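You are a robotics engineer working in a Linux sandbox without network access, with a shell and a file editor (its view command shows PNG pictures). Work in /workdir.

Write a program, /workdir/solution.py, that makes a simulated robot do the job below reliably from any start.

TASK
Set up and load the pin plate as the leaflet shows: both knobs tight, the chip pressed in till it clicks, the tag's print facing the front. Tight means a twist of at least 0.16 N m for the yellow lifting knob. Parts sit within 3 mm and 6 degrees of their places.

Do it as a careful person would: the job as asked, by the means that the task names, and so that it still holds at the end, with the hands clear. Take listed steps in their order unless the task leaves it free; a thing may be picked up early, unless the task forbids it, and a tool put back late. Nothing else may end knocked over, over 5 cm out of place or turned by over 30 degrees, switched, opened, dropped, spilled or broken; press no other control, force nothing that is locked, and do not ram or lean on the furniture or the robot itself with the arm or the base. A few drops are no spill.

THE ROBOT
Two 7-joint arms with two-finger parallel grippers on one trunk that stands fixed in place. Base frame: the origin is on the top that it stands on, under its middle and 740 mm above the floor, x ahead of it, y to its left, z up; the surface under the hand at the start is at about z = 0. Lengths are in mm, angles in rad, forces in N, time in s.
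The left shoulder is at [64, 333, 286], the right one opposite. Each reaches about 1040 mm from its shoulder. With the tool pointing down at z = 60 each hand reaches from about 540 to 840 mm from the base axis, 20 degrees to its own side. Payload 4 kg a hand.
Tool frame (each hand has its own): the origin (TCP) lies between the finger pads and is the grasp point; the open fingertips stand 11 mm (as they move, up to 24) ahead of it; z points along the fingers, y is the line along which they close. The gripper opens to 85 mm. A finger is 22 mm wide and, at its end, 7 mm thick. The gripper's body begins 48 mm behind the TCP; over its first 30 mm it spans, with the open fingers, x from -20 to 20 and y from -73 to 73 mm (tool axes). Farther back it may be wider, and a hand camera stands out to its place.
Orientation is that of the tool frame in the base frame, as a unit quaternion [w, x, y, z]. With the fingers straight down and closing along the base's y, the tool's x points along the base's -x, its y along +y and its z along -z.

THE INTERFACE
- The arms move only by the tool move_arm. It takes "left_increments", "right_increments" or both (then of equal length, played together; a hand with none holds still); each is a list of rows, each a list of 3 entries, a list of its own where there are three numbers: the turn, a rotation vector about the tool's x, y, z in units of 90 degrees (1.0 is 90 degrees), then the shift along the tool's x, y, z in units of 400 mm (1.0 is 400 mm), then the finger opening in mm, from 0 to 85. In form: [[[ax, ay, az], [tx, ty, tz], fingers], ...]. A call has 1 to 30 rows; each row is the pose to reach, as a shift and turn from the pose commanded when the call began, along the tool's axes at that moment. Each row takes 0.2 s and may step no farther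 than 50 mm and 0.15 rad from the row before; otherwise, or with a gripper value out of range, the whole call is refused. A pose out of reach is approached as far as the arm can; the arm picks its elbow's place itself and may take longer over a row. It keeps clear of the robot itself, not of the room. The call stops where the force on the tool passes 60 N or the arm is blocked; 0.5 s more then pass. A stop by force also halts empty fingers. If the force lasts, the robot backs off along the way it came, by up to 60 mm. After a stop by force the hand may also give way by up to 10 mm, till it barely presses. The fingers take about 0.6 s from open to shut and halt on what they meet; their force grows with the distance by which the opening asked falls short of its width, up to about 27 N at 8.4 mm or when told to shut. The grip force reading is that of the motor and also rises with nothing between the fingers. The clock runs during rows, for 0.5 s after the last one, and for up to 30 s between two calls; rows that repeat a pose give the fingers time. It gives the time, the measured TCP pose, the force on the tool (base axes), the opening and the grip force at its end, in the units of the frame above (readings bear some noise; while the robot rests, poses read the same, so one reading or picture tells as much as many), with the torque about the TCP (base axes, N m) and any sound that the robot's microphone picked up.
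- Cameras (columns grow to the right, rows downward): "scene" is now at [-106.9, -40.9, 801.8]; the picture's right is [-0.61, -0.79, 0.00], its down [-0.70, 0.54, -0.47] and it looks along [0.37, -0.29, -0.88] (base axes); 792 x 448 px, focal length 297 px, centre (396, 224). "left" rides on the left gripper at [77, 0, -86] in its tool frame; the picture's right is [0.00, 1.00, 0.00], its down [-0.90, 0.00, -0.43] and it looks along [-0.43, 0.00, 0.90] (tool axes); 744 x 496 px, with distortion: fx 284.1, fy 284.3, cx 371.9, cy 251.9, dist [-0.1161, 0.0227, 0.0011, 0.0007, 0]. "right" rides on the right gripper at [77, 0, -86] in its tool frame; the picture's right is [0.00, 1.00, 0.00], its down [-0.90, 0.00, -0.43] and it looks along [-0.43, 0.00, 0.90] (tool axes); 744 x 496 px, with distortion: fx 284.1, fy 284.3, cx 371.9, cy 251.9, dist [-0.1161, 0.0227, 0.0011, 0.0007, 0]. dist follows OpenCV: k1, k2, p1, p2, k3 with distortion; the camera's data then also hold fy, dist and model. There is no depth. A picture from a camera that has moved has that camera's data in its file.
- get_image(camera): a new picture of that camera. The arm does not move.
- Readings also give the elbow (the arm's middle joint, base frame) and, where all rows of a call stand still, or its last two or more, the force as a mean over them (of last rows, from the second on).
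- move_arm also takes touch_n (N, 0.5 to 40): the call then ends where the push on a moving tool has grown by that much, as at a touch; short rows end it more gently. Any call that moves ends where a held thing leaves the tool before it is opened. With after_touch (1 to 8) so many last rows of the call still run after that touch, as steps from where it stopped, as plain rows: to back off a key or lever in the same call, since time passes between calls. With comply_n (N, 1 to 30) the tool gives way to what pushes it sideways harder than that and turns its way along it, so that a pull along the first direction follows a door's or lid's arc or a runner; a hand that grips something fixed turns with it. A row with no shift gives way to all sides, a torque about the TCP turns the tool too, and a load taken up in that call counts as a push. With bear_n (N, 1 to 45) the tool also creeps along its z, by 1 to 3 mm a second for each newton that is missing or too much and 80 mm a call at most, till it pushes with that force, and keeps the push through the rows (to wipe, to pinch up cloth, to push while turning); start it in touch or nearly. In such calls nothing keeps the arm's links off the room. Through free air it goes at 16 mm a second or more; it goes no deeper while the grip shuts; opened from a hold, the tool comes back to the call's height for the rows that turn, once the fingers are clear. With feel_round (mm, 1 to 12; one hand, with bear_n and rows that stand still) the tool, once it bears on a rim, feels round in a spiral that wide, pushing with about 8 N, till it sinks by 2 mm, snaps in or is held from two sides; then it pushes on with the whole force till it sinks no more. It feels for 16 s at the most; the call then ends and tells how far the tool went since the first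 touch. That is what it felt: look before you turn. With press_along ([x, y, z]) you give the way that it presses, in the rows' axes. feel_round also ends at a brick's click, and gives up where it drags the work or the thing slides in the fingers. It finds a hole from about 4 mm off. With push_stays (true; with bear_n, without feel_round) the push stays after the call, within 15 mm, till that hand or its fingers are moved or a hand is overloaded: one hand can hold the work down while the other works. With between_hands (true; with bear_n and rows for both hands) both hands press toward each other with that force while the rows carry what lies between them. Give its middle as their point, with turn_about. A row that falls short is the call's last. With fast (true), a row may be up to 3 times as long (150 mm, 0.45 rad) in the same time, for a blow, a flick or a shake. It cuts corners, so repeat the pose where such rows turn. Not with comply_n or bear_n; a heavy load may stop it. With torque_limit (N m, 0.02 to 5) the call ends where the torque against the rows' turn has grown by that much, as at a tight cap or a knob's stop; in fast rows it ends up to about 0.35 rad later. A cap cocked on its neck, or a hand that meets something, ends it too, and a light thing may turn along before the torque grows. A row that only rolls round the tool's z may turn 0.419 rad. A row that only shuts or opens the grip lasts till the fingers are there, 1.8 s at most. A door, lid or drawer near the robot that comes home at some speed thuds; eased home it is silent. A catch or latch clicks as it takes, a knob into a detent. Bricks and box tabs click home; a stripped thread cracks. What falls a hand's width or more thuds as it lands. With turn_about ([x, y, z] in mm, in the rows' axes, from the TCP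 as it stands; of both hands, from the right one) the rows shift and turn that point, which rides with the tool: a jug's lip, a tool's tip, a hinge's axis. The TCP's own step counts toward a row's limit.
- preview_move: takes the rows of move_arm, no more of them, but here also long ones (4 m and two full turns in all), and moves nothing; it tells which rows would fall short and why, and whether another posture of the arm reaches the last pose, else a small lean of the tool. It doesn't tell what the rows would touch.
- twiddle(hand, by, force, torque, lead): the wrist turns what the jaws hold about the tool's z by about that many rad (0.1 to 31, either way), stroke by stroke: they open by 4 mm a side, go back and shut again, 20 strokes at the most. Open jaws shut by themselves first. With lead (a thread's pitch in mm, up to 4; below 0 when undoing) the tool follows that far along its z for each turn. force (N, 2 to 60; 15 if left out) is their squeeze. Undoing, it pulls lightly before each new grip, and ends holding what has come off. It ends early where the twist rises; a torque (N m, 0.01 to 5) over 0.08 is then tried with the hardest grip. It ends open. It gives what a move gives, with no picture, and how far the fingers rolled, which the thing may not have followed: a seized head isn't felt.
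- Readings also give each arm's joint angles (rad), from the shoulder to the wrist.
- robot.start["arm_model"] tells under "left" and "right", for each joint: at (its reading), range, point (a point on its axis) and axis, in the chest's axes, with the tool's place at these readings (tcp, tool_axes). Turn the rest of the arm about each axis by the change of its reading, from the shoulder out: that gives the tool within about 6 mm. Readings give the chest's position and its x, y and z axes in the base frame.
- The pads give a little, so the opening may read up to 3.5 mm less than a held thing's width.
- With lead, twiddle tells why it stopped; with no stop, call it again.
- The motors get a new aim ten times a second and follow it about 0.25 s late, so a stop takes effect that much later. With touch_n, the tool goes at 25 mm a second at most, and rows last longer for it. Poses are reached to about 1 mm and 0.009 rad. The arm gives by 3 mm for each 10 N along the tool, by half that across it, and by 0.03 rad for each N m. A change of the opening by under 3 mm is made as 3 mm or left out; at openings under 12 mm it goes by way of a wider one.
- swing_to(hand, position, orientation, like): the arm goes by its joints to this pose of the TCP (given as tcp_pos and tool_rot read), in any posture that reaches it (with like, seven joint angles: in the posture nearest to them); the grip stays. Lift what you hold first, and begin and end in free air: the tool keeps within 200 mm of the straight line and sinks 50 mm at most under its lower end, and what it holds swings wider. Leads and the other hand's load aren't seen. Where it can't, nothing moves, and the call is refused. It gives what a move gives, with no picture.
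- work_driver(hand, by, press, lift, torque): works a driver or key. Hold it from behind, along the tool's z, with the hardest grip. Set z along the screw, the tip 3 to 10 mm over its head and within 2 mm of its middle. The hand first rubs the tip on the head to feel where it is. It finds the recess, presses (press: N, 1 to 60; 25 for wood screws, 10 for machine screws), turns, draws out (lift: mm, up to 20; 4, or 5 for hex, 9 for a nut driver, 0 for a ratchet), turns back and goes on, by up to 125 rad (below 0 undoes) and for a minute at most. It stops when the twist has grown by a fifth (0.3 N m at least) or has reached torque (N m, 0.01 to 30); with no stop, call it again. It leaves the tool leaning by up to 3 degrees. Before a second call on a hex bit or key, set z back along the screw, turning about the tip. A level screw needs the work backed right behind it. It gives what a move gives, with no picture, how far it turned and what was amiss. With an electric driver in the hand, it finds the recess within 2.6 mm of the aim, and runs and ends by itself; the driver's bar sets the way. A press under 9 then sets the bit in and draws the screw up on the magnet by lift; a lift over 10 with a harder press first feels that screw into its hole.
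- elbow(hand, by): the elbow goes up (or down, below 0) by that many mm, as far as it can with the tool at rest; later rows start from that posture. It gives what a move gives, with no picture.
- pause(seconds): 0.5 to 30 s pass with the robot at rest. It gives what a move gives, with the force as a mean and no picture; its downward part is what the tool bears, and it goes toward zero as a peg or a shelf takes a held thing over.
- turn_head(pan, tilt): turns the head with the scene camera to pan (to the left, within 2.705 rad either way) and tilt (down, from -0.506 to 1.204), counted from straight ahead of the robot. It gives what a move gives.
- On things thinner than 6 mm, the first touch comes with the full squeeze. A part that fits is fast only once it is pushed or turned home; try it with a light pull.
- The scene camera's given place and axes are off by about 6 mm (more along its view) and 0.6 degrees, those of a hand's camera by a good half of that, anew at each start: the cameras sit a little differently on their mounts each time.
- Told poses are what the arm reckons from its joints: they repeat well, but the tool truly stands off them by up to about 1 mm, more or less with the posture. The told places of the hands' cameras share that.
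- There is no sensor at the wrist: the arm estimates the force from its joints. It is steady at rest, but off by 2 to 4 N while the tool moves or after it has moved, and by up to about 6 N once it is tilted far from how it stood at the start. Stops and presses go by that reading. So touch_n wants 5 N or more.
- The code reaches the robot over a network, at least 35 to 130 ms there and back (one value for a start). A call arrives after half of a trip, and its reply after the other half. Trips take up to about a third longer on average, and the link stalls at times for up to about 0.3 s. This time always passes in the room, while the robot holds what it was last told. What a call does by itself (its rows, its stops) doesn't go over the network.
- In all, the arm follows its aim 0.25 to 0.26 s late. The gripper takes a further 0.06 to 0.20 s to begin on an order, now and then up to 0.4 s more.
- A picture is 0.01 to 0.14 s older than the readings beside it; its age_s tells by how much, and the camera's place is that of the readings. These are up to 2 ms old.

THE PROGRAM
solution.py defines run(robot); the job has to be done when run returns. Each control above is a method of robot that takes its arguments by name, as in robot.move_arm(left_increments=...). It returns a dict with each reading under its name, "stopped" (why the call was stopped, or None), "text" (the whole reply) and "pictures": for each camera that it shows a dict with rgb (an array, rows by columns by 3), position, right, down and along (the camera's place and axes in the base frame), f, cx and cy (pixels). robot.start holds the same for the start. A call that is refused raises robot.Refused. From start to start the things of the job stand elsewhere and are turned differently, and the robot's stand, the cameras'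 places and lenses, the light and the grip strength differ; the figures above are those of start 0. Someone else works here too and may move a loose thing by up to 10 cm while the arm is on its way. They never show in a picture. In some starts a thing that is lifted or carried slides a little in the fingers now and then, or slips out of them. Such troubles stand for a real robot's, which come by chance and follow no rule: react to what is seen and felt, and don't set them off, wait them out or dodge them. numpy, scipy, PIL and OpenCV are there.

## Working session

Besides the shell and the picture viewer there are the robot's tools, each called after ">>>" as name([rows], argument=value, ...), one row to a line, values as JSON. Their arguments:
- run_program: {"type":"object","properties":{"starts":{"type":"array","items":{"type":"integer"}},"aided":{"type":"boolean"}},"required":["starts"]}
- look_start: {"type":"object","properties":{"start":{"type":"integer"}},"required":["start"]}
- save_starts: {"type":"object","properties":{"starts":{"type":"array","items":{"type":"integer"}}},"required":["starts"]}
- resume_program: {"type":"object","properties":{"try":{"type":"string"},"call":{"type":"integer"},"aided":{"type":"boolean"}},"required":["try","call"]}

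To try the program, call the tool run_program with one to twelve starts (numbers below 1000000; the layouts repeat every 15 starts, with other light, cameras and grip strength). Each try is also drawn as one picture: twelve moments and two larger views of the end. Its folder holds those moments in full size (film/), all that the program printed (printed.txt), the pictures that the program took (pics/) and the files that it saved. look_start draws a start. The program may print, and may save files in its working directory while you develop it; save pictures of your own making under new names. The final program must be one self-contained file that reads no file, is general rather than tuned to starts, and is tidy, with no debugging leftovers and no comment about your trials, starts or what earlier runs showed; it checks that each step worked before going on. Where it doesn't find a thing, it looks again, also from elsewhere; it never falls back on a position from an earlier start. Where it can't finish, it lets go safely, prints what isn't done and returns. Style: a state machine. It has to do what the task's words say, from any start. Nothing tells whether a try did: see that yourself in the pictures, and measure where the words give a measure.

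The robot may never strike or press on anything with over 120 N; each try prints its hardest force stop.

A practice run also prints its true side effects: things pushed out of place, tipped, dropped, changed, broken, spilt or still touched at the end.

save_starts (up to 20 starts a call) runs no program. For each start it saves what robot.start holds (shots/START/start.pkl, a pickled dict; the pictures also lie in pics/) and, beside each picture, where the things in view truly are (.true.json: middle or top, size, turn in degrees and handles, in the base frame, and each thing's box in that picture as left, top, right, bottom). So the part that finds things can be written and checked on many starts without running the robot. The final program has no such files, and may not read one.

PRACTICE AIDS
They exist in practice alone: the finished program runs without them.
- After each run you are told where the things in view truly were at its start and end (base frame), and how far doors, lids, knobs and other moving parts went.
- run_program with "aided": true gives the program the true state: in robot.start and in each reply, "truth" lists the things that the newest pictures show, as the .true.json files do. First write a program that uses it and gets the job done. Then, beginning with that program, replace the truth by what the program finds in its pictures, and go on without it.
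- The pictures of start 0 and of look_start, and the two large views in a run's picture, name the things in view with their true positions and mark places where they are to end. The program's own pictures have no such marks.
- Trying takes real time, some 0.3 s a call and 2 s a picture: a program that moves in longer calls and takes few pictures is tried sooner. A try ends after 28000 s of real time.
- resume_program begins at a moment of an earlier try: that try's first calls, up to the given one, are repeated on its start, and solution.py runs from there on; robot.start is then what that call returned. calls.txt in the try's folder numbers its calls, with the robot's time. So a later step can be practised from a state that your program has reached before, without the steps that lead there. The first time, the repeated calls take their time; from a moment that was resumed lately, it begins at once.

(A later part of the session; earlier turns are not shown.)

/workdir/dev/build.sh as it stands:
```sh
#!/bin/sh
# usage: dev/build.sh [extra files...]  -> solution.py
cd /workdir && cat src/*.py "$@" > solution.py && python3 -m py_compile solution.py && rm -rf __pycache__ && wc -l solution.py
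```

```bash
cd /workdir && cat src/60_job.py
```

```text
# ------------------------------------------------------- the state machine

MOST_SETBACKS, MOST_MOVES, MOST_DRAGS = 20, 70, 8
PITCH = 1.25
# Well over the 0.16 N m asked for, as the wrist's torque reading is rough.
TIGHT = 0.33
CHIP_PUSH = 25.0


class Job:
    """Each state is a method that returns the next state; a Setback leads to `recover`."""

    def __init__(self, robot):
        self.cell = Cell(robot)
        self.goals, self.stuck = [], []
        self.goal = self.move = self.station = self.focus = None
        self.held = False
        self.setbacks = self.fruitless = self.moves = self.checked_step = 0

    def run(self):
        state = self.survey
        while state:
            try:
                state = state()
            except (Setback, ArithmeticError, LookupError, ValueError, cv2.error) as setback:
                print(f"{state.__name__}: {setback}")
                self.setbacks += 1
                self.fruitless += 1
                state = self.recover if self.setbacks <= MOST_SETBACKS + 2 else None
        self.report()

    def report(self):
        press = self.cell.readings.get("hardest press of base, trunk or arm so far")
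        if press:
            print(f"An arm has pressed on something, with up to {press}.")
        for goal in self.goals:
            if not goal.done:
                x, y = self.cell.plate.local(goal.place.foot)
                print(f"Not done: the {goal.place.kind.name} at ({x:.0f}, {y:.0f}) on the plate.")
        if not self.goals:
            print("Nothing is done: the plate was not found.")
        elif all(goal.done for goal in self.goals):
            print("The pin plate is set up and loaded.")

    # ---- taking stock

    def survey(self):
        """Looks at everything afresh; after setbacks in a row, from other places."""
        cell = self.cell
        views = cell.look_around(60.0 * (self.fruitless > 1), self.focus)
        if not self.goals:
            root = cell.hands["right"].arm.root
            self.goals = sorted(leaflet_goals(cell.plate), key=lambda goal: (goal.step, norm(goal.place.foot - root)))
        loose, cell.parts, self.stuck = self.loose(), [], []
        for part in loose:
            found, score = fit_resting(part, views, cell.plate, 2)
            if score > CERTAIN and not part.upright:
                cell.parts.append(second_look(found, score, views, cell.plate))
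        placed = [goal.place for goal in self.goals if goal.part]
        for goal in self.goals:
            others = [place for place in placed if place is not goal.place]
            self._review(goal, [view for view in views if in_sight(goal.place.head, view.origin, others, 3)] or views)
        for rack in rack_places(cell.plate):
            score = fit_resting(rack.place, views, cell.plate, 1.5)[1]
            if score > SEEN and not self._taken(rack.place):
                self._note([second_look(rack.place, score, views, cell.plate)], views)
        for kind in KINDS:
            if self._missing(kind) > 0:
                self._note(search(kind, self._missing(kind), views, cell.plate, cell.bench, cell.parts), views)
        for kind in KINDS:
            if self._missing(kind) > 0 and self.fruitless:
                self._note(search_askew(kind, views, cell.plate, cell.bench, cell.parts), views)
        self.checked_step = min((goal.step for goal in self.goals if not goal.done), default=None)
        return self.choose if self.checked_step else self.leave

    def loose(self):
        return [part for part in self.cell.parts if not any(goal.part is part for goal in self.goals)]

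    def _missing(self, kind):
        return sum(goal.place.kind is kind for goal in self.goals) - sum(part.kind is kind for part in self.cell.parts)

    def _note(self, parts, views):
        self.cell.parts += [read_tag(part, views, self.cell.plate) if part.kind is TAG else part for part in parts]

    def _taken(self, place):
        return any(part.kind is place.kind and overlap(place, part) for part in self.cell.parts)

    def _sighting(self, goal, views):
        """The part at a goal, anywhere from proud of it to home, and its agreement."""
        play = 3.0 if goal.place.kind in BILLETS else 1.2
        shifts = np.diag([play, play, goal.proud / 2])
        return fit(goal.place.moved(goal.proud / 2 * UP), views, self.cell.plate, shifts)

    def _review(self, goal, views):
        """Notes whether the views show the goal filled."""
        part, score = self._sighting(goal, views)
        coloured = share(views, self.cell.plate, part.head[None, None] - 3 * UP, COLOURS[part.kind]).max() > 0.4
        goal.part = None
        there = score > (STAYED / 2 if coloured else STAYED) if goal.done else score > SEEN and coloured
        if there and not self._taken(goal.place):
            self._note([second_look(part, score, views, self.cell.plate)], views)
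            part = self.cell.parts[-1]
            if goal.met_by(part):
                goal.part = part
            elif goal.done and part.upright:
                goal.allow_for(part)
        goal.done = goal.part is not None and (goal.done or not goal.proud)

    def choose(self):
        """Takes up a goal of the earliest step that is not done, once a survey has confirmed the steps before."""
        self.station = None
        waiting = [goal for goal in self.goals if not goal.done]
        if not waiting or waiting[0].step > self.checked_step:
            return self.survey
        self.moves += 1
        if self.moves > MOST_MOVES:
            return self.leave
        waiting = [goal for goal in waiting if goal.step == waiting[0].step]
        for goal in waiting:
            if goal.part:
                self.goal = goal
                return self.press if goal.place.kind is CHIP else self.tighten
        self.cell.holds = {}
        self.move = next(filter(None, self._moves(waiting)), None)
        if not self.move:
            raise Setback(f"no {waiting[0].place.kind.name} is in sight and in reach")
        return self.fetch if isinstance(self.move, Transfer) else self.drag

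    def _moves(self, waiting):
        """Tries to plan transfers and drags, the most wanted first. Parts that do not stand upright
        need the most room, so they lead. One that nothing helps has to wait for the next survey."""
        cell = self.cell
        movable = [part for part in cell.parts if not any(goal.part is part and goal.proud for goal in self.goals)]
        easiest = {goal.place.kind: goal for goal in self.goals if not goal.done}
        for upright in (False, True):
            parts = [part for part in self.loose() if part.upright == upright and part.kind in easiest and part not in self.stuck]
            parts = [part for part in parts if not upright or easiest[part.kind] in waiting]
            yield from (cell.plan([part for part in parts if part.kind is goal.place.kind], goal) for goal in waiting)
            yield from (cell.relay(part, easiest[part.kind]) for part in parts)
            yield from (cell.drag(part) for part in parts if len(cell.drags) < MOST_DRAGS)
            yield from (cell.make_room(part, easiest[part.kind], movable) for part in parts)
            self.stuck += parts

    # ---- moving a part

    def fetch(self):
        """Closes in on the part with two looks, and grips it."""
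        cell, transfer = self.cell, self.move
        self.station, hand, part = transfer.pick, transfer.pick.hand, transfer.part
        cell.arrive(transfer.pick, transfer.opening)
        views = [cell.picture(hand)]
        pos, axes = self._sight_part(views, 7)
        tips = carry(hand_balls(transfer.opening), pos, axes)[:, 2].min() - 4
        hover = max((part.balls()[:, 2] + part.balls()[:, 3]).max() + 3 - tips, 15)
        hand.move(pos + hover * UP, axes)
        views.append(cell.picture(hand))
        pos, axes = self._sight_part(views, 3)
        hand.move(pos + hover * UP, axes)
        if hand.touch(pos, force=10) and hand.pos[2] > pos[2] + 2:
            raise Setback(f"the fingers met something at the {part.kind.name}")
        hand.grip(0)
        self._check_grip()
        self.held = True
        for goal in self.goals:
            if goal.part is part:
                goal.part, goal.done = None, False
        return self.lift

    def _sight_part(self, views, reach):
        """Finds the part again near where it was, and gives the tool pose that grips it."""
        transfer, plate = self.move, self.cell.plate
        others, middles = [other for other in self.cell.parts if other is not transfer.part], transfer.part.balls()[:, :3]
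        views = [view for view in views if in_sight(middles, view.origin, others, 0).mean() > 0.3] or views[:1]
        views = [blanked(view, [other for other in others if not in_sight(middles, view.origin, [other], 2).all()], plate)
                 for view in views]
        # A standing tag is seen edge-on, and any edge beside it could pass for it.
        edge_on = transfer.part.kind is TAG and not transfer.part.lying
        part, _ = fit_resting(transfer.part, views, plate, reach * (0.3 if edge_on else 1))
        if fit_resting(part, views[-1:], plate, 1)[1] < 0.9 * SEEN:
            raise Setback(f"the {part.kind.name} is not where it was")
        transfer.part.put(part)
        pos, axes = transfer.grasp.poses(part)
        nearest = np.einsum("nij,ij->n", axes, transfer.pick.axes).argmax()
        return pos[nearest], axes[nearest]

    def _check_grip(self):
        if not self.move.gripped:
            raise Setback(f"the jaws do not hold the {self.move.part.kind.name} as they should")

    def lift(self):
        hand = self.move.pick.hand
        pos = hand.aim[0]
        hand.move(pos + 16 * UP, step=6)
        hand.move(pos + self.move.pick.rise * UP)
        self._check_grip()
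        return self.carry

    def carry(self):
        transfer = self.move
        self.station, hand = transfer.place, transfer.place.hand
        self.cell.go(hand, transfer.place.above, np.r_[hand_balls(hand.opening), transfer.grasp.part.balls()], transfer.part)
        self._check_grip()
        return self.seat

    def seat(self):
        """Lowers the part till it bears, and feels for the hole if it stands on the rim."""
        transfer = self.move
        hand, goal = transfer.place.hand, transfer.goal
        aim = transfer.place.pos + goal.trim + self.cell.bias(hand, goal.place.middle) * (goal.step > 0)
        hand.heard = ""
        hand.move(aim + transfer.place.rise * UP, transfer.place.axes)
        hand.touch(aim - 8 * UP)
        self._check_grip()
        if goal.screwed:
            return self.thread
        if goal.proud:
            hand.push(CHIP_PUSH)
        elif goal.depth > 5 and not self._is_in(hand, aim, goal):
            hand.bear_down(12, 2, feel_round=4)
            if not self._is_in(hand, aim, goal):
                raise Setback(f"the {goal.place.kind.name} does not go in")
        return self.release

    @staticmethod
    def _is_in(hand, aim, goal):
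        """Whether the part has entered its hole. A hand that stays high may stand on
        the rim, or the part has slid down in the jaws: then the hole holds it from the sides."""
        aside = 3 * hand.axes[:, 1]
        return hand.pos[2] - aim[2] < goal.depth - 6 or hand.follows(3 * UP, 3 * UP - aside, 3 * UP + aside) < 3.8

    def thread(self):
        """Starts the knob on its stud, and tries it with a light pull."""
        hand = self.move.place.hand
        for sink in (1.5, 4.0):
            hand.roll(STROKE / 2, sink)
            if hand.follows(5 * UP) < 2:
                return self.release
            hand.roll(-STROKE / 2)
        raise Setback("the knob has not caught its thread")

    def release(self):
        """Lets go, and checks from above that the part stayed where it was put."""
        cell, transfer = self.cell, self.move
        hand, goal, part = transfer.place.hand, transfer.goal, transfer.part
        hand.grip(transfer.opening)
        self.held = False
        home = not goal.proud or part.kind is CHIP and "snap" in hand.heard
        part.put(goal.place if home else goal.entry)
        self._rise(hand, transfer.place)
        view = cell.anchor(cell.picture(hand))
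        if goal.step:
            found, score = self._sighting(goal, [view])
        else:
            found, score = fit_resting(part, [view], cell.plate, 12)
            part.put(found)
            cell.tried.append(found)
        if score < STAYED:
            raise Setback(f"the {part.kind.name} did not stay where it was put")
        if goal.step:
            goal.part, goal.done = part, home
            self.fruitless, self.focus, cell.tried = 0, None, []
        elif part.kind is TAG and part.upright:
            return self.survey
        return self.choose

    @staticmethod
    def _rise(hand, station):
        hand.move(hand.aim[0] + 20 * UP, step=10)
        hand.move(station.pos + station.rise * UP)

    def _hover(self, stations, opening, point):
        """Brings an empty hand over the first of these stations at a point. Gives the hand, and where its TCP has to go."""
        if not stations:
            raise Setback("neither hand can get there")
        self.station = station = stations[0]
        self.cell.arrive(station, opening)
        aim = station.pos + self.cell.bias(station.hand, point)
        station.hand.move(aim + station.rise * UP, station.axes)
        return station.hand, aim

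    def drag(self):
        """Drags a part that the jaws cannot get around into the open."""
        drag = self.move
        self.cell.drags.append(drag)
        hand, aim = self._hover([drag.station], 0, drag.part.middle)
        if not hand.touch(aim - 7 * UP, force=6) or hand.pos[2] > aim[2] + 5:
            raise Setback(f"the {drag.part.kind.name} is not where it was")
        hand.move(hand.aim[0] + (1.5 if drag.part.kind is TAG else -3.0) * UP)
        hand.touch(hand.aim[0] + drag.shift, force=18)
        self.focus, self.station = hand.pos, None
        self._rise(hand, drag.station)
        return self.survey

    # ---- making parts fast

    def press(self):
        """Presses the chip with the shut fingertips till it clicks. One that sinks to the pocket's floor
        without a click is upside down. One that stays high is looked at, and else taken out."""
        cell, goal = self.cell, self.goal
        hand, aim = self._hover(cell.tip_stations(goal.part, goal.place.head, 0, 0, TIP_LEANS), 0, goal.place.head)
        hand.heard = ""
        if not hand.touch(aim - 10 * UP, force=6):
            raise Setback("the chip is not in its pocket")
        hand.push(CHIP_PUSH)
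        home = hand.pos[2] < aim[2] + 2.5
        self._rise(hand, self.station)
        if "snap" in hand.heard:
            goal.part.put(goal.place)
            goal.done = True
        elif home or self.fruitless:
            goal.part.put(goal.place.moved(np.zeros(3), vec(0, np.pi, 0)) if home else goal.entry)
            goal.part = None
        else:
            raise Setback("the chip does not click in")
        return self.choose

    def tighten(self):
        """Runs the knob down stroke by stroke with a light grip, till it resists a firm one."""
        cell, goal = self.cell, self.goal
        opening = 2 * KNOB.radius + 12
        neck = vec(*goal.place.foot[:2], goal.ground + 3)
        stations = cell.tip_stations(goal.part, neck, 2 * KNOB.radius, opening, roll=STROKE)
        hand, aim = self._hover(stations, opening, goal.place.head)
        if hand.touch(aim, force=10):
            raise Setback("the fingers met something at the knob")
        stroke = next((angle for angle in STROKE * vec(1, 0.75, 0.5, 0.25) if hand.can_roll(angle)), None)
        if stroke is None:
            raise Setback("the wrist cannot turn the knob")
        start, frame = hand.aim
        for count in range(int(2 * np.pi * (goal.proud / PITCH + 4) / stroke)):
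            twist = self._twist_held(hand)
            if twist >= TIGHT:
                print(f"A knob is tight: it holds against {twist:.2f} N m.")
                goal.part.put(goal.place)
                goal.done = True
                break
            hand.grip(2 * KNOB.radius - 3)
            rest = stroke - turn_of(frame.T @ hand.aim[1])[2]
            hand.roll(rest, sink=PITCH * rest / (2 * np.pi))
            hand.grip(opening)
            # Each stroke starts at another part of the knob's lobes.
            hand.roll((count + 1) % 3 * np.pi / 12 - stroke, sink=hand.aim[0][2] - start[2])
        hand.grip(opening)
        self._rise(hand, self.station)
        if not goal.done:
            raise Setback("the knob does not get tight")
        return self.choose

    @staticmethod
    def _twist_held(hand):
        """Grips hard and turns by small steps. Gives the twist that lasts for two of them, or one far over TIGHT."""
        hand.grip(0)
        if abs(hand.opening - 2 * KNOB.radius) > 4:
            raise Setback("the jaws do not hold the knob")
        slack, twists = hand.twist, []
        for _ in range(5):
            hand.roll(0.02)
            twists.append(hand.twist - slack)
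            if twists[-1] > 1.5 * TIGHT:
                return twists[-1]
            if len(twists) > 1 and not TIGHT / 2 < min(twists[-2:]) < TIGHT:
                break
        return min(twists[-2:])

    # ---- when something has gone wrong, and at the end

    def recover(self):
        """Finds another way to set down what is still held. Else it lets go, and gets both hands up."""
        cell = self.cell
        if self.station:
            cell.shunned.append(self.station)
            self.focus, self.station = self.station.hand.pos, None
        if self.held:
            hand, self.held = self.move.pick.hand, False
            hand.grip(0)
            if hand.opening > 1 and self.setbacks <= MOST_SETBACKS and self._reroute():
                self.held = True
                return self.carry
            if hand.opening > 1:
                hand.touch(hand.aim[0] - min(hand.pos[2], 110) * UP)
        for hand in cell.hands.values():
            if hand.asked < max(hand.opening - 1, 1):
                hand.grip(hand.opening + 8)
            self._get_up(hand, hand_balls(hand.opening))
        return self.survey if self.setbacks <= MOST_SETBACKS and self.fruitless < 8 else self.leave

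    def _get_up(self, hand, balls):
        lowest = (carry(balls, hand.pos, hand.axes)[:, 2] - balls[:, 3]).min()
        if lowest < self.cell.travel_height:
            hand.move(hand.aim[0] + (self.cell.travel_height + 4 - lowest) * UP, step=10)

    def _reroute(self):
        """Gives the held part another way to its goal if this is its first setback, or else to a halt."""
        cell, transfer = self.cell, self.move
        hand, part, grasp = transfer.pick.hand, transfer.part, transfer.grasp
        transfer.setbacks += 1
        if transfer.setbacks > 4:
            return False
        goals = [transfer.goal] if transfer.setbacks == 1 and transfer.gripped else []
        goals += sorted([*cell.halts(part, True), *cell.halts(part, False)], key=lambda halt: halt.ground)
        cell.holds = {}
        transfer.opening += max(hand.opening - grasp.width, 0)
        grasp.width = hand.opening
        for goal in goals:
            places = cell.holding(hand, part, grasp, transfer.opening, goal.entry, goal.screwed * STROKE / 2)
            if places:
                self._get_up(hand, np.r_[hand_balls(hand.opening), grasp.part.balls()])
                transfer.goal, transfer.place = goal, min(places, key=lambda place: place.cost_from(hand.joints))
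                return True
        return False

    def leave(self):
        for hand in self.cell.hands.values():
            self.cell.park(hand)
        return None


def run(robot):
    Job(robot).run()
```

```bash
cd /workdir && cat src/50_cell.py; cat dev/inj.py dev/inj3.py /tmp/opt.py
```

```text
# ------------------------------------------- the robot, and what it knows

CAMERA = vec(77, 0, -86)
# A camera's place, and the tool's heading and lean in degrees.
PARKING = {"right": ((120, -770, 420), 270, 0), "left": ((330, 400, 420), 180, 0)}
LOOKOUTS = {
    "right": (((80, -660, 400), 180, 5), ((50, -570, 380), 250, 0), ((340, -400, 330), 350, 0),
              ((350, -230, 330), 20, -10), ((330, -480, 250), 300, -10), ((290, -700, 390), 330, 0)),
    "left": (((130, -110, 380), 180, 5), ((230, -280, 300), 230, 20), ((310, -60, 390), 330, 5)),
}
LEANS = np.radians(np.arange(-180, 180, 11.25))
TIP_LEANS = np.radians(np.arange(-40, 41, 5))
STROKE = np.pi


@dataclass
class Station:
    """A tool pose at a part or its place, and the posture that is `rise` above it."""
    cost: float
    hand: Hand
    pos: np.ndarray
    axes: np.ndarray
    rise: float
    above: np.ndarray

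    def cost_from(self, q):
        return self.cost + travel_cost(q, self.above)

    def resembles(self, other):
        return self.hand is other.hand and norm(self.pos - other.pos) < 25 and np.trace(self.axes.T @ other.axes) > 2.85


@dataclass
class Transfer:
    """One hand's way to take a part to a goal in one grip."""
    cost: float
    part: Part
    goal: Goal
    grasp: Grasp
    opening: float
    pick: Station
    place: Station
    setbacks: int = 0

    @property
    def gripped(self):
        return max(self.grasp.width - 4, 1) < self.pick.hand.opening < self.grasp.width + 2.5


@dataclass
class Drag:
    """A way to move a part along with the shut fingertips: on top of a round one, or behind a tag."""
    part: Part
    station: Station
    shift: np.ndarray


class Cell:
    """The two arms, and the room as last seen."""

    def __init__(self, robot):
        self.readings = dict(robot.start)
        self.hands = {side: Hand(robot, self.readings, side) for side in SIDES}
        self.mounts = {side: np.zeros(6) for side in SIDES}
        self.plate, self.bench = None, None
        self.parts, self.shunned, self.drags, self.tried, self.holds = [], [], [], [], {}
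        self.random = np.random.default_rng(0)
        self.parking = {side: self.viewpoint(hand, *PARKING[side], alone=True) for side, hand in self.hands.items()}

    def partner(self, hand):
        return self.hands[SIDES[1 - SIDES.index(hand.side)]]

    @property
    def travel_height(self):
        return max([60.0] + [part.span[1] for part in self.parts]) + 18

    def planner(self, hand, without=None, other=None):
        """A planner for one arm, with the other arm in the posture `other`."""
        columns, fixtures, things = Obstacles(), Obstacles(), Obstacles()
        for shoulder in (each.arm.shoulder for each in self.hands.values()):
            columns.capsule(shoulder * (1, 1, 0), shoulder, COLUMN_RADIUS)
        fixtures.box((70, 0, -50), (360, 1000, 50), np.eye(3))
        # The robot's mast and head, the wall, and the neighbouring job.
        things.post((0, 0), 52, 85)
        things.box((15, 0, 95), (68, 35, 22), np.eye(3))
        things.capsule((0, 0, 100), (-150, 0, 740), 35)
        things.capsule((-130, 0, 790), (-130, 0, 790), 110)
        things.box((-385, 0, 500), (100, 1500, 1000), np.eye(3))
        things.box((70, 600, 0), (360, 600 - WORK_AREA[1][1], 150), np.eye(3))
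        # Until the leaflet is found, the whole back of the bench is kept clear for it.
        things.box(*leaflet_box(*(self.bench and self.bench.leaflet or (vec(30, -400, 0), 0.0, 500))))
        if self.plate:
            for middle, half, top in BLOCKS:
                fixtures.box(self.plate.at(middle, 0), (*half, top), about(2, self.plate.yaw))
        for part in self.parts:
            if part is not without:
                part.block(things)
        if other is not None:
            for capsule in self.partner(hand).capsules(other):
                things.capsule(*capsule)
        return Planner(hand.arm, columns, fixtures, things, self.travel_height)

    # ---- going places

    def go(self, hand, q, balls, load=None):
        planner = self.planner(hand, load, self.partner(hand).joints)
        path = load and planner.path(hand.joints, q, balls, True) or planner.path(hand.joints, q, balls, False)
        if not path:
            raise Setback(f"the {hand.side} arm has no clear way")
        for posture in path:
            hand.swing(posture)

    def viewpoint(self, hand, camera, heading, lean, alone=False):
        """An easy posture that has the hand's camera at a place, or None."""
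        offsets = vec(-30, -20, -10, 0, 10, 20, 30)
        axes = tool_axes(np.radians(heading + offsets), np.radians(np.full(len(offsets), lean)))
        planner = self.planner(hand, other=None if alone else self.partner(hand).joints)
        cost, pose, q = planner.postures(vec(*camera) - axes @ CAMERA, axes, hand_balls(85))
        cost = cost + travel_cost(q, hand.joints) + 0.1 * np.maximum(np.abs(offsets[pose]) - 10, 0)
        easy = (q[:, 5] > 0) & (planner.link_gap(q) > 15) if len(q) else []
        return q[easy][cost[easy].argmin()] if np.any(easy) else None

    def park(self, hand):
        q = self.parking[hand.side]
        if norm(hand.arm.forward(q)[0][7] - hand.pos) > 10:
            self.go(hand, q, hand_balls(hand.opening))

    def arrive(self, station, opening):
        """Brings an empty hand over a station, with the other arm out of the way."""
        hand = station.hand
        self.park(self.partner(hand))
        hand.grip(opening)
        self.go(hand, station.above, hand_balls(opening))

    # ---- looking

    def picture(self, hand):
        """A view with its camera where the arm reckons it, so that what it shows is right for that arm."""
        picture = hand.call("get_image", camera=hand.side)["pictures"][hand.side]
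        return View(picture, hand.side, self.mounts[hand.side], np.r_[hand.balls(), self.partner(hand).balls()])

    def anchor(self, view):
        """Places a view's camera by those of the plate's holes that no part hides."""
        holes = self.plate.at(PLATE_HOLES[:, :2], PLATE_HOLES[:, 2])
        view.holes = spot_holes(view, self.plate, PLATE_HOLES[in_sight(holes, view.origin, self.parts, 7)], 3.0)
        settle(view, self.plate, self.mounts[view.side])
        return view

    def bias(self, hand, point):
        """How far the arm's own reckoning of a point on the plate is off, as its camera shows."""
        view = self.picture(hand)
        origin, axes = view.origin, view.axes
        self.anchor(view)
        return origin + axes @ view.axes.T @ (point - view.origin) - point

    def look_around(self, stray, focus):
        """Views of the whole work area, from places up to `stray` away
        from the usual lookouts, and from close around `focus` if it is given."""
        views = []
        for side, first in zip(SIDES, (0, 45)):
            hand = self.hands[side]
            self.park(self.partner(hand))
            hand.grip(85)
            headings = range(first, 360, 90) if focus is not None else ()
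            close = [(vec(*focus[:2], 220) + 85 * level(np.radians(heading)), heading, 0) for heading in headings]
            for camera, heading, lean in [*LOOKOUTS[side], *close]:
                away = stray * self.random.uniform(-1, 1, (6, 4)) * np.linspace(1, 0, 6)[:, None]
                options = (self.viewpoint(hand, camera + off[:3] * (1, 1, 0.4), heading + 0.6 * off[3], lean) for off in away)
                q = next((q for q in options if q is not None), None)
                if q is not None:
                    self.go(hand, q, hand_balls(85))
                    views.append(self.picture(hand))
        if not self.plate:
            self._find_plate(views)
        for view in views:
            view.correct(self.mounts[view.side])
            self.anchor(view)
        self.bench = Bench(views, self.plate, [np.zeros(3), self.hands["right"].arm.root])
        return views

    def _find_plate(self, views):
        matches = [(match_plate(view), len(view.holes[0])) for view in views]
        plate, holes = max(matches, key=lambda match: match[1], default=(None, 0))
        if not holes:
            raise Setback("the plate is not in sight")
        plate, mounts = calibrate(views, plate, self.mounts)
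        for view in views:
            view.correct(mounts[view.side])
            view.holes = spot_holes(view, plate, PLATE_HOLES, 3.0)
        if min(sum(len(view.holes[0]) for view in views if view.side == side) for side in SIDES) < 30:
            raise Setback("too few of the plate's holes are in sight")
        self.plate, self.mounts = calibrate(views, plate, mounts)

    # ---- planning the work

    def stations(self, hand, part, pos, axes, balls, rise, roll=0.0):
        """The ways to have a hand at any of these poses at a part, with the other arm parked.
        Those that resemble one which has failed cost more."""
        planner = self.planner(hand, part, self.parking[self.partner(hand).side])
        stations = [Station(cost, hand, pos[pose], axes[pose], rise, q)
                    for cost, pose, q in zip(*planner.postures(pos, axes, balls, rise, roll))]
        for station in stations:
            station.cost += 3 * sum(station.resembles(other) for other in self.shunned)
        return stations

    def tip_stations(self, part, point, width, opening, leans=(0.0,), roll=0.0):
        """The ways to bring either hand's fingertips, as they stand at `width`, down to a point at a part; the easiest first."""
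        options = []
        for hand, lean in itertools.product(self.hands.values(), leans):
            axes = tool_axes(HEADINGS, np.full(len(HEADINGS), lean))
            pos = point - axes @ vec(-PAD_HALF_WIDTH * np.sign(lean), 0, fingertip(width))
            for station in self.stations(hand, part, pos, axes, hand_balls(opening), self.travel_height + 4 - point[2], roll):
                options.append((station.cost_from(hand.joints) + 4 * abs(lean), station))
        return [station for _, station in sorted(options, key=lambda option: option[0])]

    def holding(self, hand, without, grasp, opening, spot, roll=0.0):
        """The stations at which a hand would hold a part at a spot. They are kept in `holds` till the room changes."""
        key = hand, without, opening, roll, *np.r_[grasp.part.foot, grasp.part.frame.flat, spot.foot, spot.frame.flat].round(2)
        if key not in self.holds:
            balls = np.r_[hand_balls(opening), hand_balls(grasp.width)]
            lowest = (spot.balls()[:, 2] - spot.balls()[:, 3]).min()
            self.holds[key] = self.stations(hand, without, *grasp.poses(spot), balls, self.travel_height + 2 - lowest, roll)
        return self.holds[key]

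    def grasps(self, part, goal, cramped):
        """The holds that suit a part both where it is and at a goal."""
        stands = (part, self.plate.floor(part.middle)), (goal.place if part.kind is CHIP else goal.entry, goal.ground)
        # What leans, or has to come out of the very place again, is first set down, so that it stands square.
        if (part.leaning and part.kind is not TAG and goal.depth > 5) or (goal.proud and overlap(goal.place, part)):
            return []
        # A tag that lies on its print does not show which way is up: it is first stood in the rack and read.
        if part.kind is TAG and part.frame[2, 0] < -0.7 and goal.step:
            return []
        # A tag is taken by its edges if it lies or is to be laid down, and else by its faces.
        by_faces = not (part.lying or goal.place.lying)
        headings = vec(0, np.pi) + np.pi / 2 * by_faces if part.kind is TAG else (0.0,)
        frames = [tool_axes(heading, lean).T for lean in ([0.0] if goal.screwed else LEANS) for heading in headings]
        if cramped and not part.on_end:
            frames += [tool_axes(0.0, lean).T @ about(0, end) for lean in LEANS for end in (-np.pi / 2, np.pi / 2)]
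        return [grasp for frame in frames for grasp in make_grasps(part.kind, frame, stands, cramped)]

    def plan(self, parts, goal, cramped=False):
        """The easiest transfer of any of these parts to a goal in one grip, or None."""
        offers = []
        for part in parts:
            for grasp, play in itertools.product(self.grasps(part, goal, cramped), (12, 6, 4) if cramped else (12, 6)):
                leans = vec(*(grasp.poses(spot)[1][0, 2, 0] for spot in (part, goal.entry)))
                handicap = 0.6 * np.abs(leans).sum() + 1.5 * max(-leans[0], 0) + 0.15 * grasp.shy + 0.15 * (12 - play)
                offers += [(handicap, part, grasp, grasp.width + play, hand) for hand in self.hands.values()]
        best, least = None, np.inf
        for handicap, part, grasp, opening, hand in sorted(offers, key=lambda offer: offer[0]):
            if handicap + 0.5 > least:
                break
            if len(parts) == 1 and not self.holding(hand, part, grasp, opening, part):
                continue
            in_the_way = part if norm(part.middle - goal.place.middle) < 100 else None
            places = self.holding(hand, in_the_way, grasp, opening, goal.entry, goal.screwed * STROKE / 2)
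            hopeful = places and handicap + 0.5 + min(place.cost for place in places) < least
            picks = hopeful and self.holding(hand, part, grasp, opening, part)
            if not picks:
                continue
            starts, ends = (np.array([station.above for station in stations]) for stations in (picks, places))
            costs = np.add.outer([pick.cost_from(hand.joints) for pick in picks], [place.cost for place in places])
            costs += handicap + travel_cost(starts[:, None], ends)
            if costs.min() < least:
                i, j = np.unravel_index(costs.argmin(), costs.shape)
                best, least = Transfer(costs.min(), part, goal, grasp, opening, picks[i], places[j]), costs.min()
        return best

    def halts(self, part, upright):
        """Free places where a part can be left, upright or on its side: in a rack, or on the bench, well in reach.
        It is not laid down again at any of the `tried` places."""
        kind, root = part.kind, self.hands["right"].arm.root
        others = [other for other in self.parts if other is not part]
        for rack in rack_places(self.plate):
            if rack.place.kind is kind and not any(overlap(rack.place, other) for other in others):
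                if upright:
                    yield rack
                elif kind is TAG:
                    for side in (-np.pi / 2, np.pi / 2):
                        yield Goal(0, rack.place.moved(UP, side * rack.place.frame[:, 0]), rack.ground)
        if upright and kind is TAG:
            return
        tipped = about(1, -np.copysign(np.pi / 2, part.frame[2, 0]))
        frames, height = ([np.eye(3)], kind.length / 2) if upright else (about(2, np.arange(4) * np.pi / 2) @ tipped, kind.radius)
        spots = self.bench.bare_spots(others if upright else others + self.tried)
        spots.sort(key=lambda spot: abs(norm(spot - root) - 330) + 0.6 * abs(spot[0] - 220))
        for spot, frame in itertools.product(spots[:8], frames):
            # For a firm hold, the fingertips reach past a tag's thin edges.
            yield Goal(0, centred(kind, spot + height * UP, frame), spot[2], drop=5.0 * (kind is TAG))

    @contextmanager
    def supposing(self, part, *instead):
        """Lets plans be made as if the part were elsewhere, or gone."""
        kept = self.parts, self.holds
        self.parts, self.holds = [other for other in self.parts if other is not part] + list(instead), {}
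        try:
            yield
        finally:
            self.parts, self.holds = kept

    def relay(self, part, goal):
        """The first of up to three transfers that bring a part to a goal, or None."""
        def leads_on(halt, goals):
            with self.supposing(part, halt.place):
                return any(self.plan([halt.place], onward) for onward in goals)

        stands = list(itertools.islice((halt for halt in self.halts(part, True) if leads_on(halt, [goal])), 4))
        sides = list(self.halts(part, False)) if stands else []
        for cramped, halt in itertools.product((False, True), stands + sides):
            first = self.plan([part], halt, cramped)
            if first and (halt in stands or leads_on(halt, [goal, *stands])):
                return first
        return None

    def ways_out(self, part, planner):
        """Level shifts that would leave a lying part with more room around it, the best first.
        None goes the way of an earlier drag that left it where it was."""
        cloud = grid(part.middle - 56, part.middle + 56, 2.0, part.middle[2]).reshape(-1, 3)
        below = cloud * (1, 1, 0) + (part.middle[2] - part.kind.radius + 1.5) * UP
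        body, around = below[part.contains(cloud, -1.0)], below[part.contains(cloud, 18)]
        shares = np.linspace(0, 1, 13)[:, None, None]

        def crowd(shift):
            """How hemmed in the part is once it has moved so far: by things around it, and by the arm's column."""
            column = planner.columns.gap((part.middle + shift)[None], 0.0)
            return planner.solid(around + shift).mean() + 0.003 * max(70 - column, 0)

        failed = [unit(drag.shift) for drag in self.drags if norm(drag.part.middle - part.middle) < 5]
        ways = [way for way in level(HEADINGS) if all(way @ other < 0.9 for other in failed)]
        options, now = [], crowd(np.zeros(3))
        for length, way in itertools.product((14, 28, 42, 56, 80), ways):
            # A round part rolls, and so follows only half of what the fingers do across it.
            shift = length * way
            across = (shift - part.axis * (part.axis @ shift)) * (1, 1, 0) * (part.kind is not TAG)
            moved, end = shift - across / 2, part.middle + shift
            inside = (end > CARRY_SPACE[0]).all() and (end < CARRY_SPACE[1]).all()
            cost = crowd(moved) + 0.0003 * length
            if norm(across) < 15 and inside and self.plate.floor(end) == self.plate.floor(part.middle) and cost < now - 0.01:
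                touching = planner.solid(body + shares * moved).sum(-1)
                options += [(cost, shift)] * int(touching.max() <= touching[0])
        return [shift for _, shift in sorted(options, key=lambda option: option[0])]

    def drag(self, part):
        """The best drag that the fingers have room for, or None."""
        planner, stations = self.planner(self.hands["right"], part), None
        for shift in self.ways_out(part, planner)[:15] if part.lying else ():
            if part.kind is TAG:
                back = unit(-shift) * (((part.balls()[:, :3] - part.middle) @ unit(-shift)).max() + 20)
                point = vec(*(part.middle + back)[:2], self.plate.floor(part.middle) + 1.5)
                stations, shift = self.tip_stations(None, point, 0, 0, TIP_LEANS[::2]), shift + 8 * unit(shift)
            elif stations is None:
                stations = self.tip_stations(part, vec(*part.middle[:2], part.span[1]), 0, 0, TIP_LEANS)
            for station in stations[:200]:
                if planner.fits(np.linspace(station.pos, station.pos + shift, 13), station.axes, hand_balls(0)).all():
                    return Drag(part, station, shift)
        return None

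    def make_room(self, part, goal, movable):
        """A transfer that takes away one of the `movable` parts which keeps the fingers from this one, or None."""
        near = sorted(movable, key=lambda other: norm(other.middle - part.middle) - other.kind.radius)
        for other in [other for other in near if other is not part and norm(other.middle - part.middle) < 90][:4]:
            with self.supposing(other):
                helps = self.relay(part, goal)
            for halt in self.halts(other, True) if helps else ():
                transfer = norm(halt.place.middle - part.middle) > 100 and self.plan([other], halt)
                if transfer:
                    return transfer
        return None




# ======== development only: drops parts on purpose to practise the recovery
MOST_SETBACKS, MOST_MOVES = 40, 120
RATES = {PIN: 0.22, TAG: 0.5, CHIP: 0.4, KNOB: 0.35, BRASS: 0.25, ALUMINIUM: 0.25}
TIMES, MODES, FIRST, COUNT_FIRST = 1, ['lift', 'swing', 'swing', 'descent'], None, 0
INJ = dict(rng=None, mode=None, tried=[], n=0)
def print(*a, **k):
    if 'file' in k: _print(*a, **k)
    else: log('PRINT', *a)
def let_slip(hand, vel=np.zeros(3)):
    w = hand.opening; pos, axes = hand.aim
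    poses = [(pos + vel * k, axes) for k in range(1, 6)]
    rows = hand.rows(poses)
    for r in rows[2:]: r[2] = min(w + 5, 85)
    hand.call('move_arm', **{hand.side + '_increments': rows}); hand.aim = poses[-1]
    hand.grip(0); INJ['mode'] = None; INJ['n'] += 1
    log('DROP', INJ['n'], INJ['what'], 'at', hand.pos)
    if norm(vel): hand.move(pos)
_lift = Job.lift
def lift(self):
    t, rng = self.move, INJ['rng']; hand = t.pick.hand
    INJ['mode'] = None
    if t.goal.step and INJ['tried'].count(id(t.goal)) < TIMES:
        INJ['tried'].append(id(t.goal))
        if rng.uniform() < RATES[t.part.kind]:
            INJ['mode'] = rng.choice(MODES); INJ['what'] = (t.part.kind.name, str(INJ['mode']))
    if INJ['mode'] == 'lift':
        log('LIFT'); pos = hand.aim[0]
        hand.move(pos + 16 * UP, step=6); hand.move(pos + rng.uniform(16, t.pick.rise) * UP); let_slip(hand)
        hand.move(pos + t.pick.rise * UP); self._check_grip()
    return _lift(self)
Job.lift = lift
_swing = Hand.swing
def swing(self, q, splits=4):
    if INJ['mode'] == 'swing' and self.asked == 0:
        INJ['mode'] = None; a = self.joints; u = INJ['rng'].uniform(0.1, 0.85)
        _swing(self, a + u * (q - a))
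        way = self.arm.forward(a + (u + 0.05) * (q - a))[0][7] - self.pos
        let_slip(self, unit(way * (1, 1, 0)) * INJ['rng'].uniform(5, 16))
    _swing(self, q, splits)
Hand.swing = swing
_touch = Hand.touch
def touch(self, pos, axes=None, force=8.0):
    if INJ['mode'] == 'descent' and self.asked == 0:
        self.move(self.aim[0] + INJ['rng'].uniform(0, 0.6) * (pos - self.aim[0])); let_slip(self)
    return _touch(self, pos, axes, force)
Hand.touch = touch
SEEN_TRUTH = {}
_picture = Cell.picture
def picture(self, hand):
    v = _picture(self, hand)
    t = TRUTH[0] or []; t = t['things'] if isinstance(t, dict) else t
    for o in t: SEEN_TRUTH[(o['name'], *o['centre'])] = o
    return v
Cell.picture = picture
_survey = Job.survey
def survey(self):
    SEEN_TRUTH.clear()
    try: return _survey(self)
    finally:
        for o in SEEN_TRUTH.values():
            if o['centre'][1] > 190: continue
            near = min(self.cell.parts, key=lambda p: norm(p.middle - o['centre']), default=None)
            d = norm(near.middle - o['centre']) if near else 99
            if d > 4 or o['tilt'] > 3:
                log('  TRUE', o['name'], o['centre'], 'tilt', o['tilt'], 'yaw', o['yaw'], 'MISSED' if d > 4 else 'found', '%.1f' % d, near and near.axis)
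Job.survey = survey
def run(robot):
    INJ['rng'] = np.random.default_rng(int(np.asarray(robot.start['pictures']['scene']['rgb'], np.int64).sum()))
    J = Job(robot)
    if FIRST:
        _goals = leaflet_goals
        def goals(plate):
            G = _goals(plate); F = [g for g in G if g.place.kind in FIRST]
            for i in INJ['rng'].permutation(len(F))[:COUNT_FIRST]: F[i].step = 0.5
            return G
        globals()['leaflet_goals'] = goals
        _choose = Job.choose
        def choose(self):
            return _choose(self) if self.checked_step == 0.5 else self.leave
        Job.choose = choose
    J.run()
    _print('drops', INJ['n'], 'setbacks', J.setbacks, 'done', ''.join(str(int(g.done)) for g in J.goals))


# ======== development only: drops on any leg, also from low down
DROPS, CHANCE = 3, 0.6
MODES3 = ['lowlift', 'lowlift', 'lift', 'swing', 'lowdescent', 'lowdescent', 'descent']
def lift(self):
    t, rng = self.move, INJ['rng']; hand = t.pick.hand
    INJ['mode'] = None
    if t.part.kind in FIRST and INJ['n'] < DROPS and rng.uniform() < CHANCE:
        INJ['mode'] = str(rng.choice(MODES3)); INJ['what'] = (t.part.kind.name, INJ['mode'])
    if INJ['mode'] in ('lift', 'lowlift'):
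        log('LIFT'); pos = hand.aim[0]
        if INJ['mode'] == 'lift':
            hand.move(pos + 16 * UP, step=6); hand.move(pos + rng.uniform(16, t.pick.rise) * UP); let_slip(hand)
        else:
            hand.move(pos + rng.uniform(4, 12) * UP, step=6); let_slip(hand, 3 * UP + np.r_[rng.normal(0, 0.8, 2), 0])
        hand.move(pos + t.pick.rise * UP); self._check_grip()
    return _lift(self)
Job.lift = lift
def let_slip(hand, vel=np.zeros(3)):
    w = hand.opening; pos, axes = hand.aim
    poses = [(pos + vel * k, axes) for k in range(1, 6)]
    rows = hand.rows(poses)
    for r in rows[2:]: r[2] = min(w + 5, 85)
    hand.call('move_arm', **{hand.side + '_increments': rows}); hand.aim = poses[-1]
    INJ['mode'] = None; INJ['n'] += 1
    log('DROP', INJ['n'], INJ['what'], 'at', hand.pos)
    if hand.pos[2] < 100: hand.move(hand.aim[0] + (105 - hand.pos[2]) * UP, step=10)
    hand.grip(0)
    raise Setback('dropped on purpose')
def touch(self, pos, axes=None, force=8.0):
    if INJ['mode'] in ('descent', 'lowdescent') and self.asked == 0:
        rng = INJ['rng']
        if INJ['mode'] == 'descent': self.move(self.aim[0] + rng.uniform(0, 0.6) * (pos - self.aim[0]))
        else: self.move(pos + rng.uniform(24, 42) * UP + np.r_[rng.normal(0, 2, 2), 0])
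        let_slip(self)
    return _touch(self, pos, axes, force)
Hand.touch = touch

FIRST, COUNT_FIRST = (CHIP,), 1
```

```bash
cd /workdir && dev/build.sh && cp solution.py dev/sol_047.py && rm -rf dev/src_bak47 && cp -r src dev/src_bak47 && grep -n -i -E "truth|open\(|pickle|log\(|run 0|start [0-9]" solution.py | head; grep -il "leant" runs/046_*/*.txt
```

```text
2135 solution.py
864:        tone = cv2.GaussianBlur(np.log(self.rgb + 25), (0, 0), 0.8)
873:        r, g, b = np.moveaxis(np.log(cv2.GaussianBlur(self.rgb, (0, 0), 0.8) + 5), -1, 0)
```

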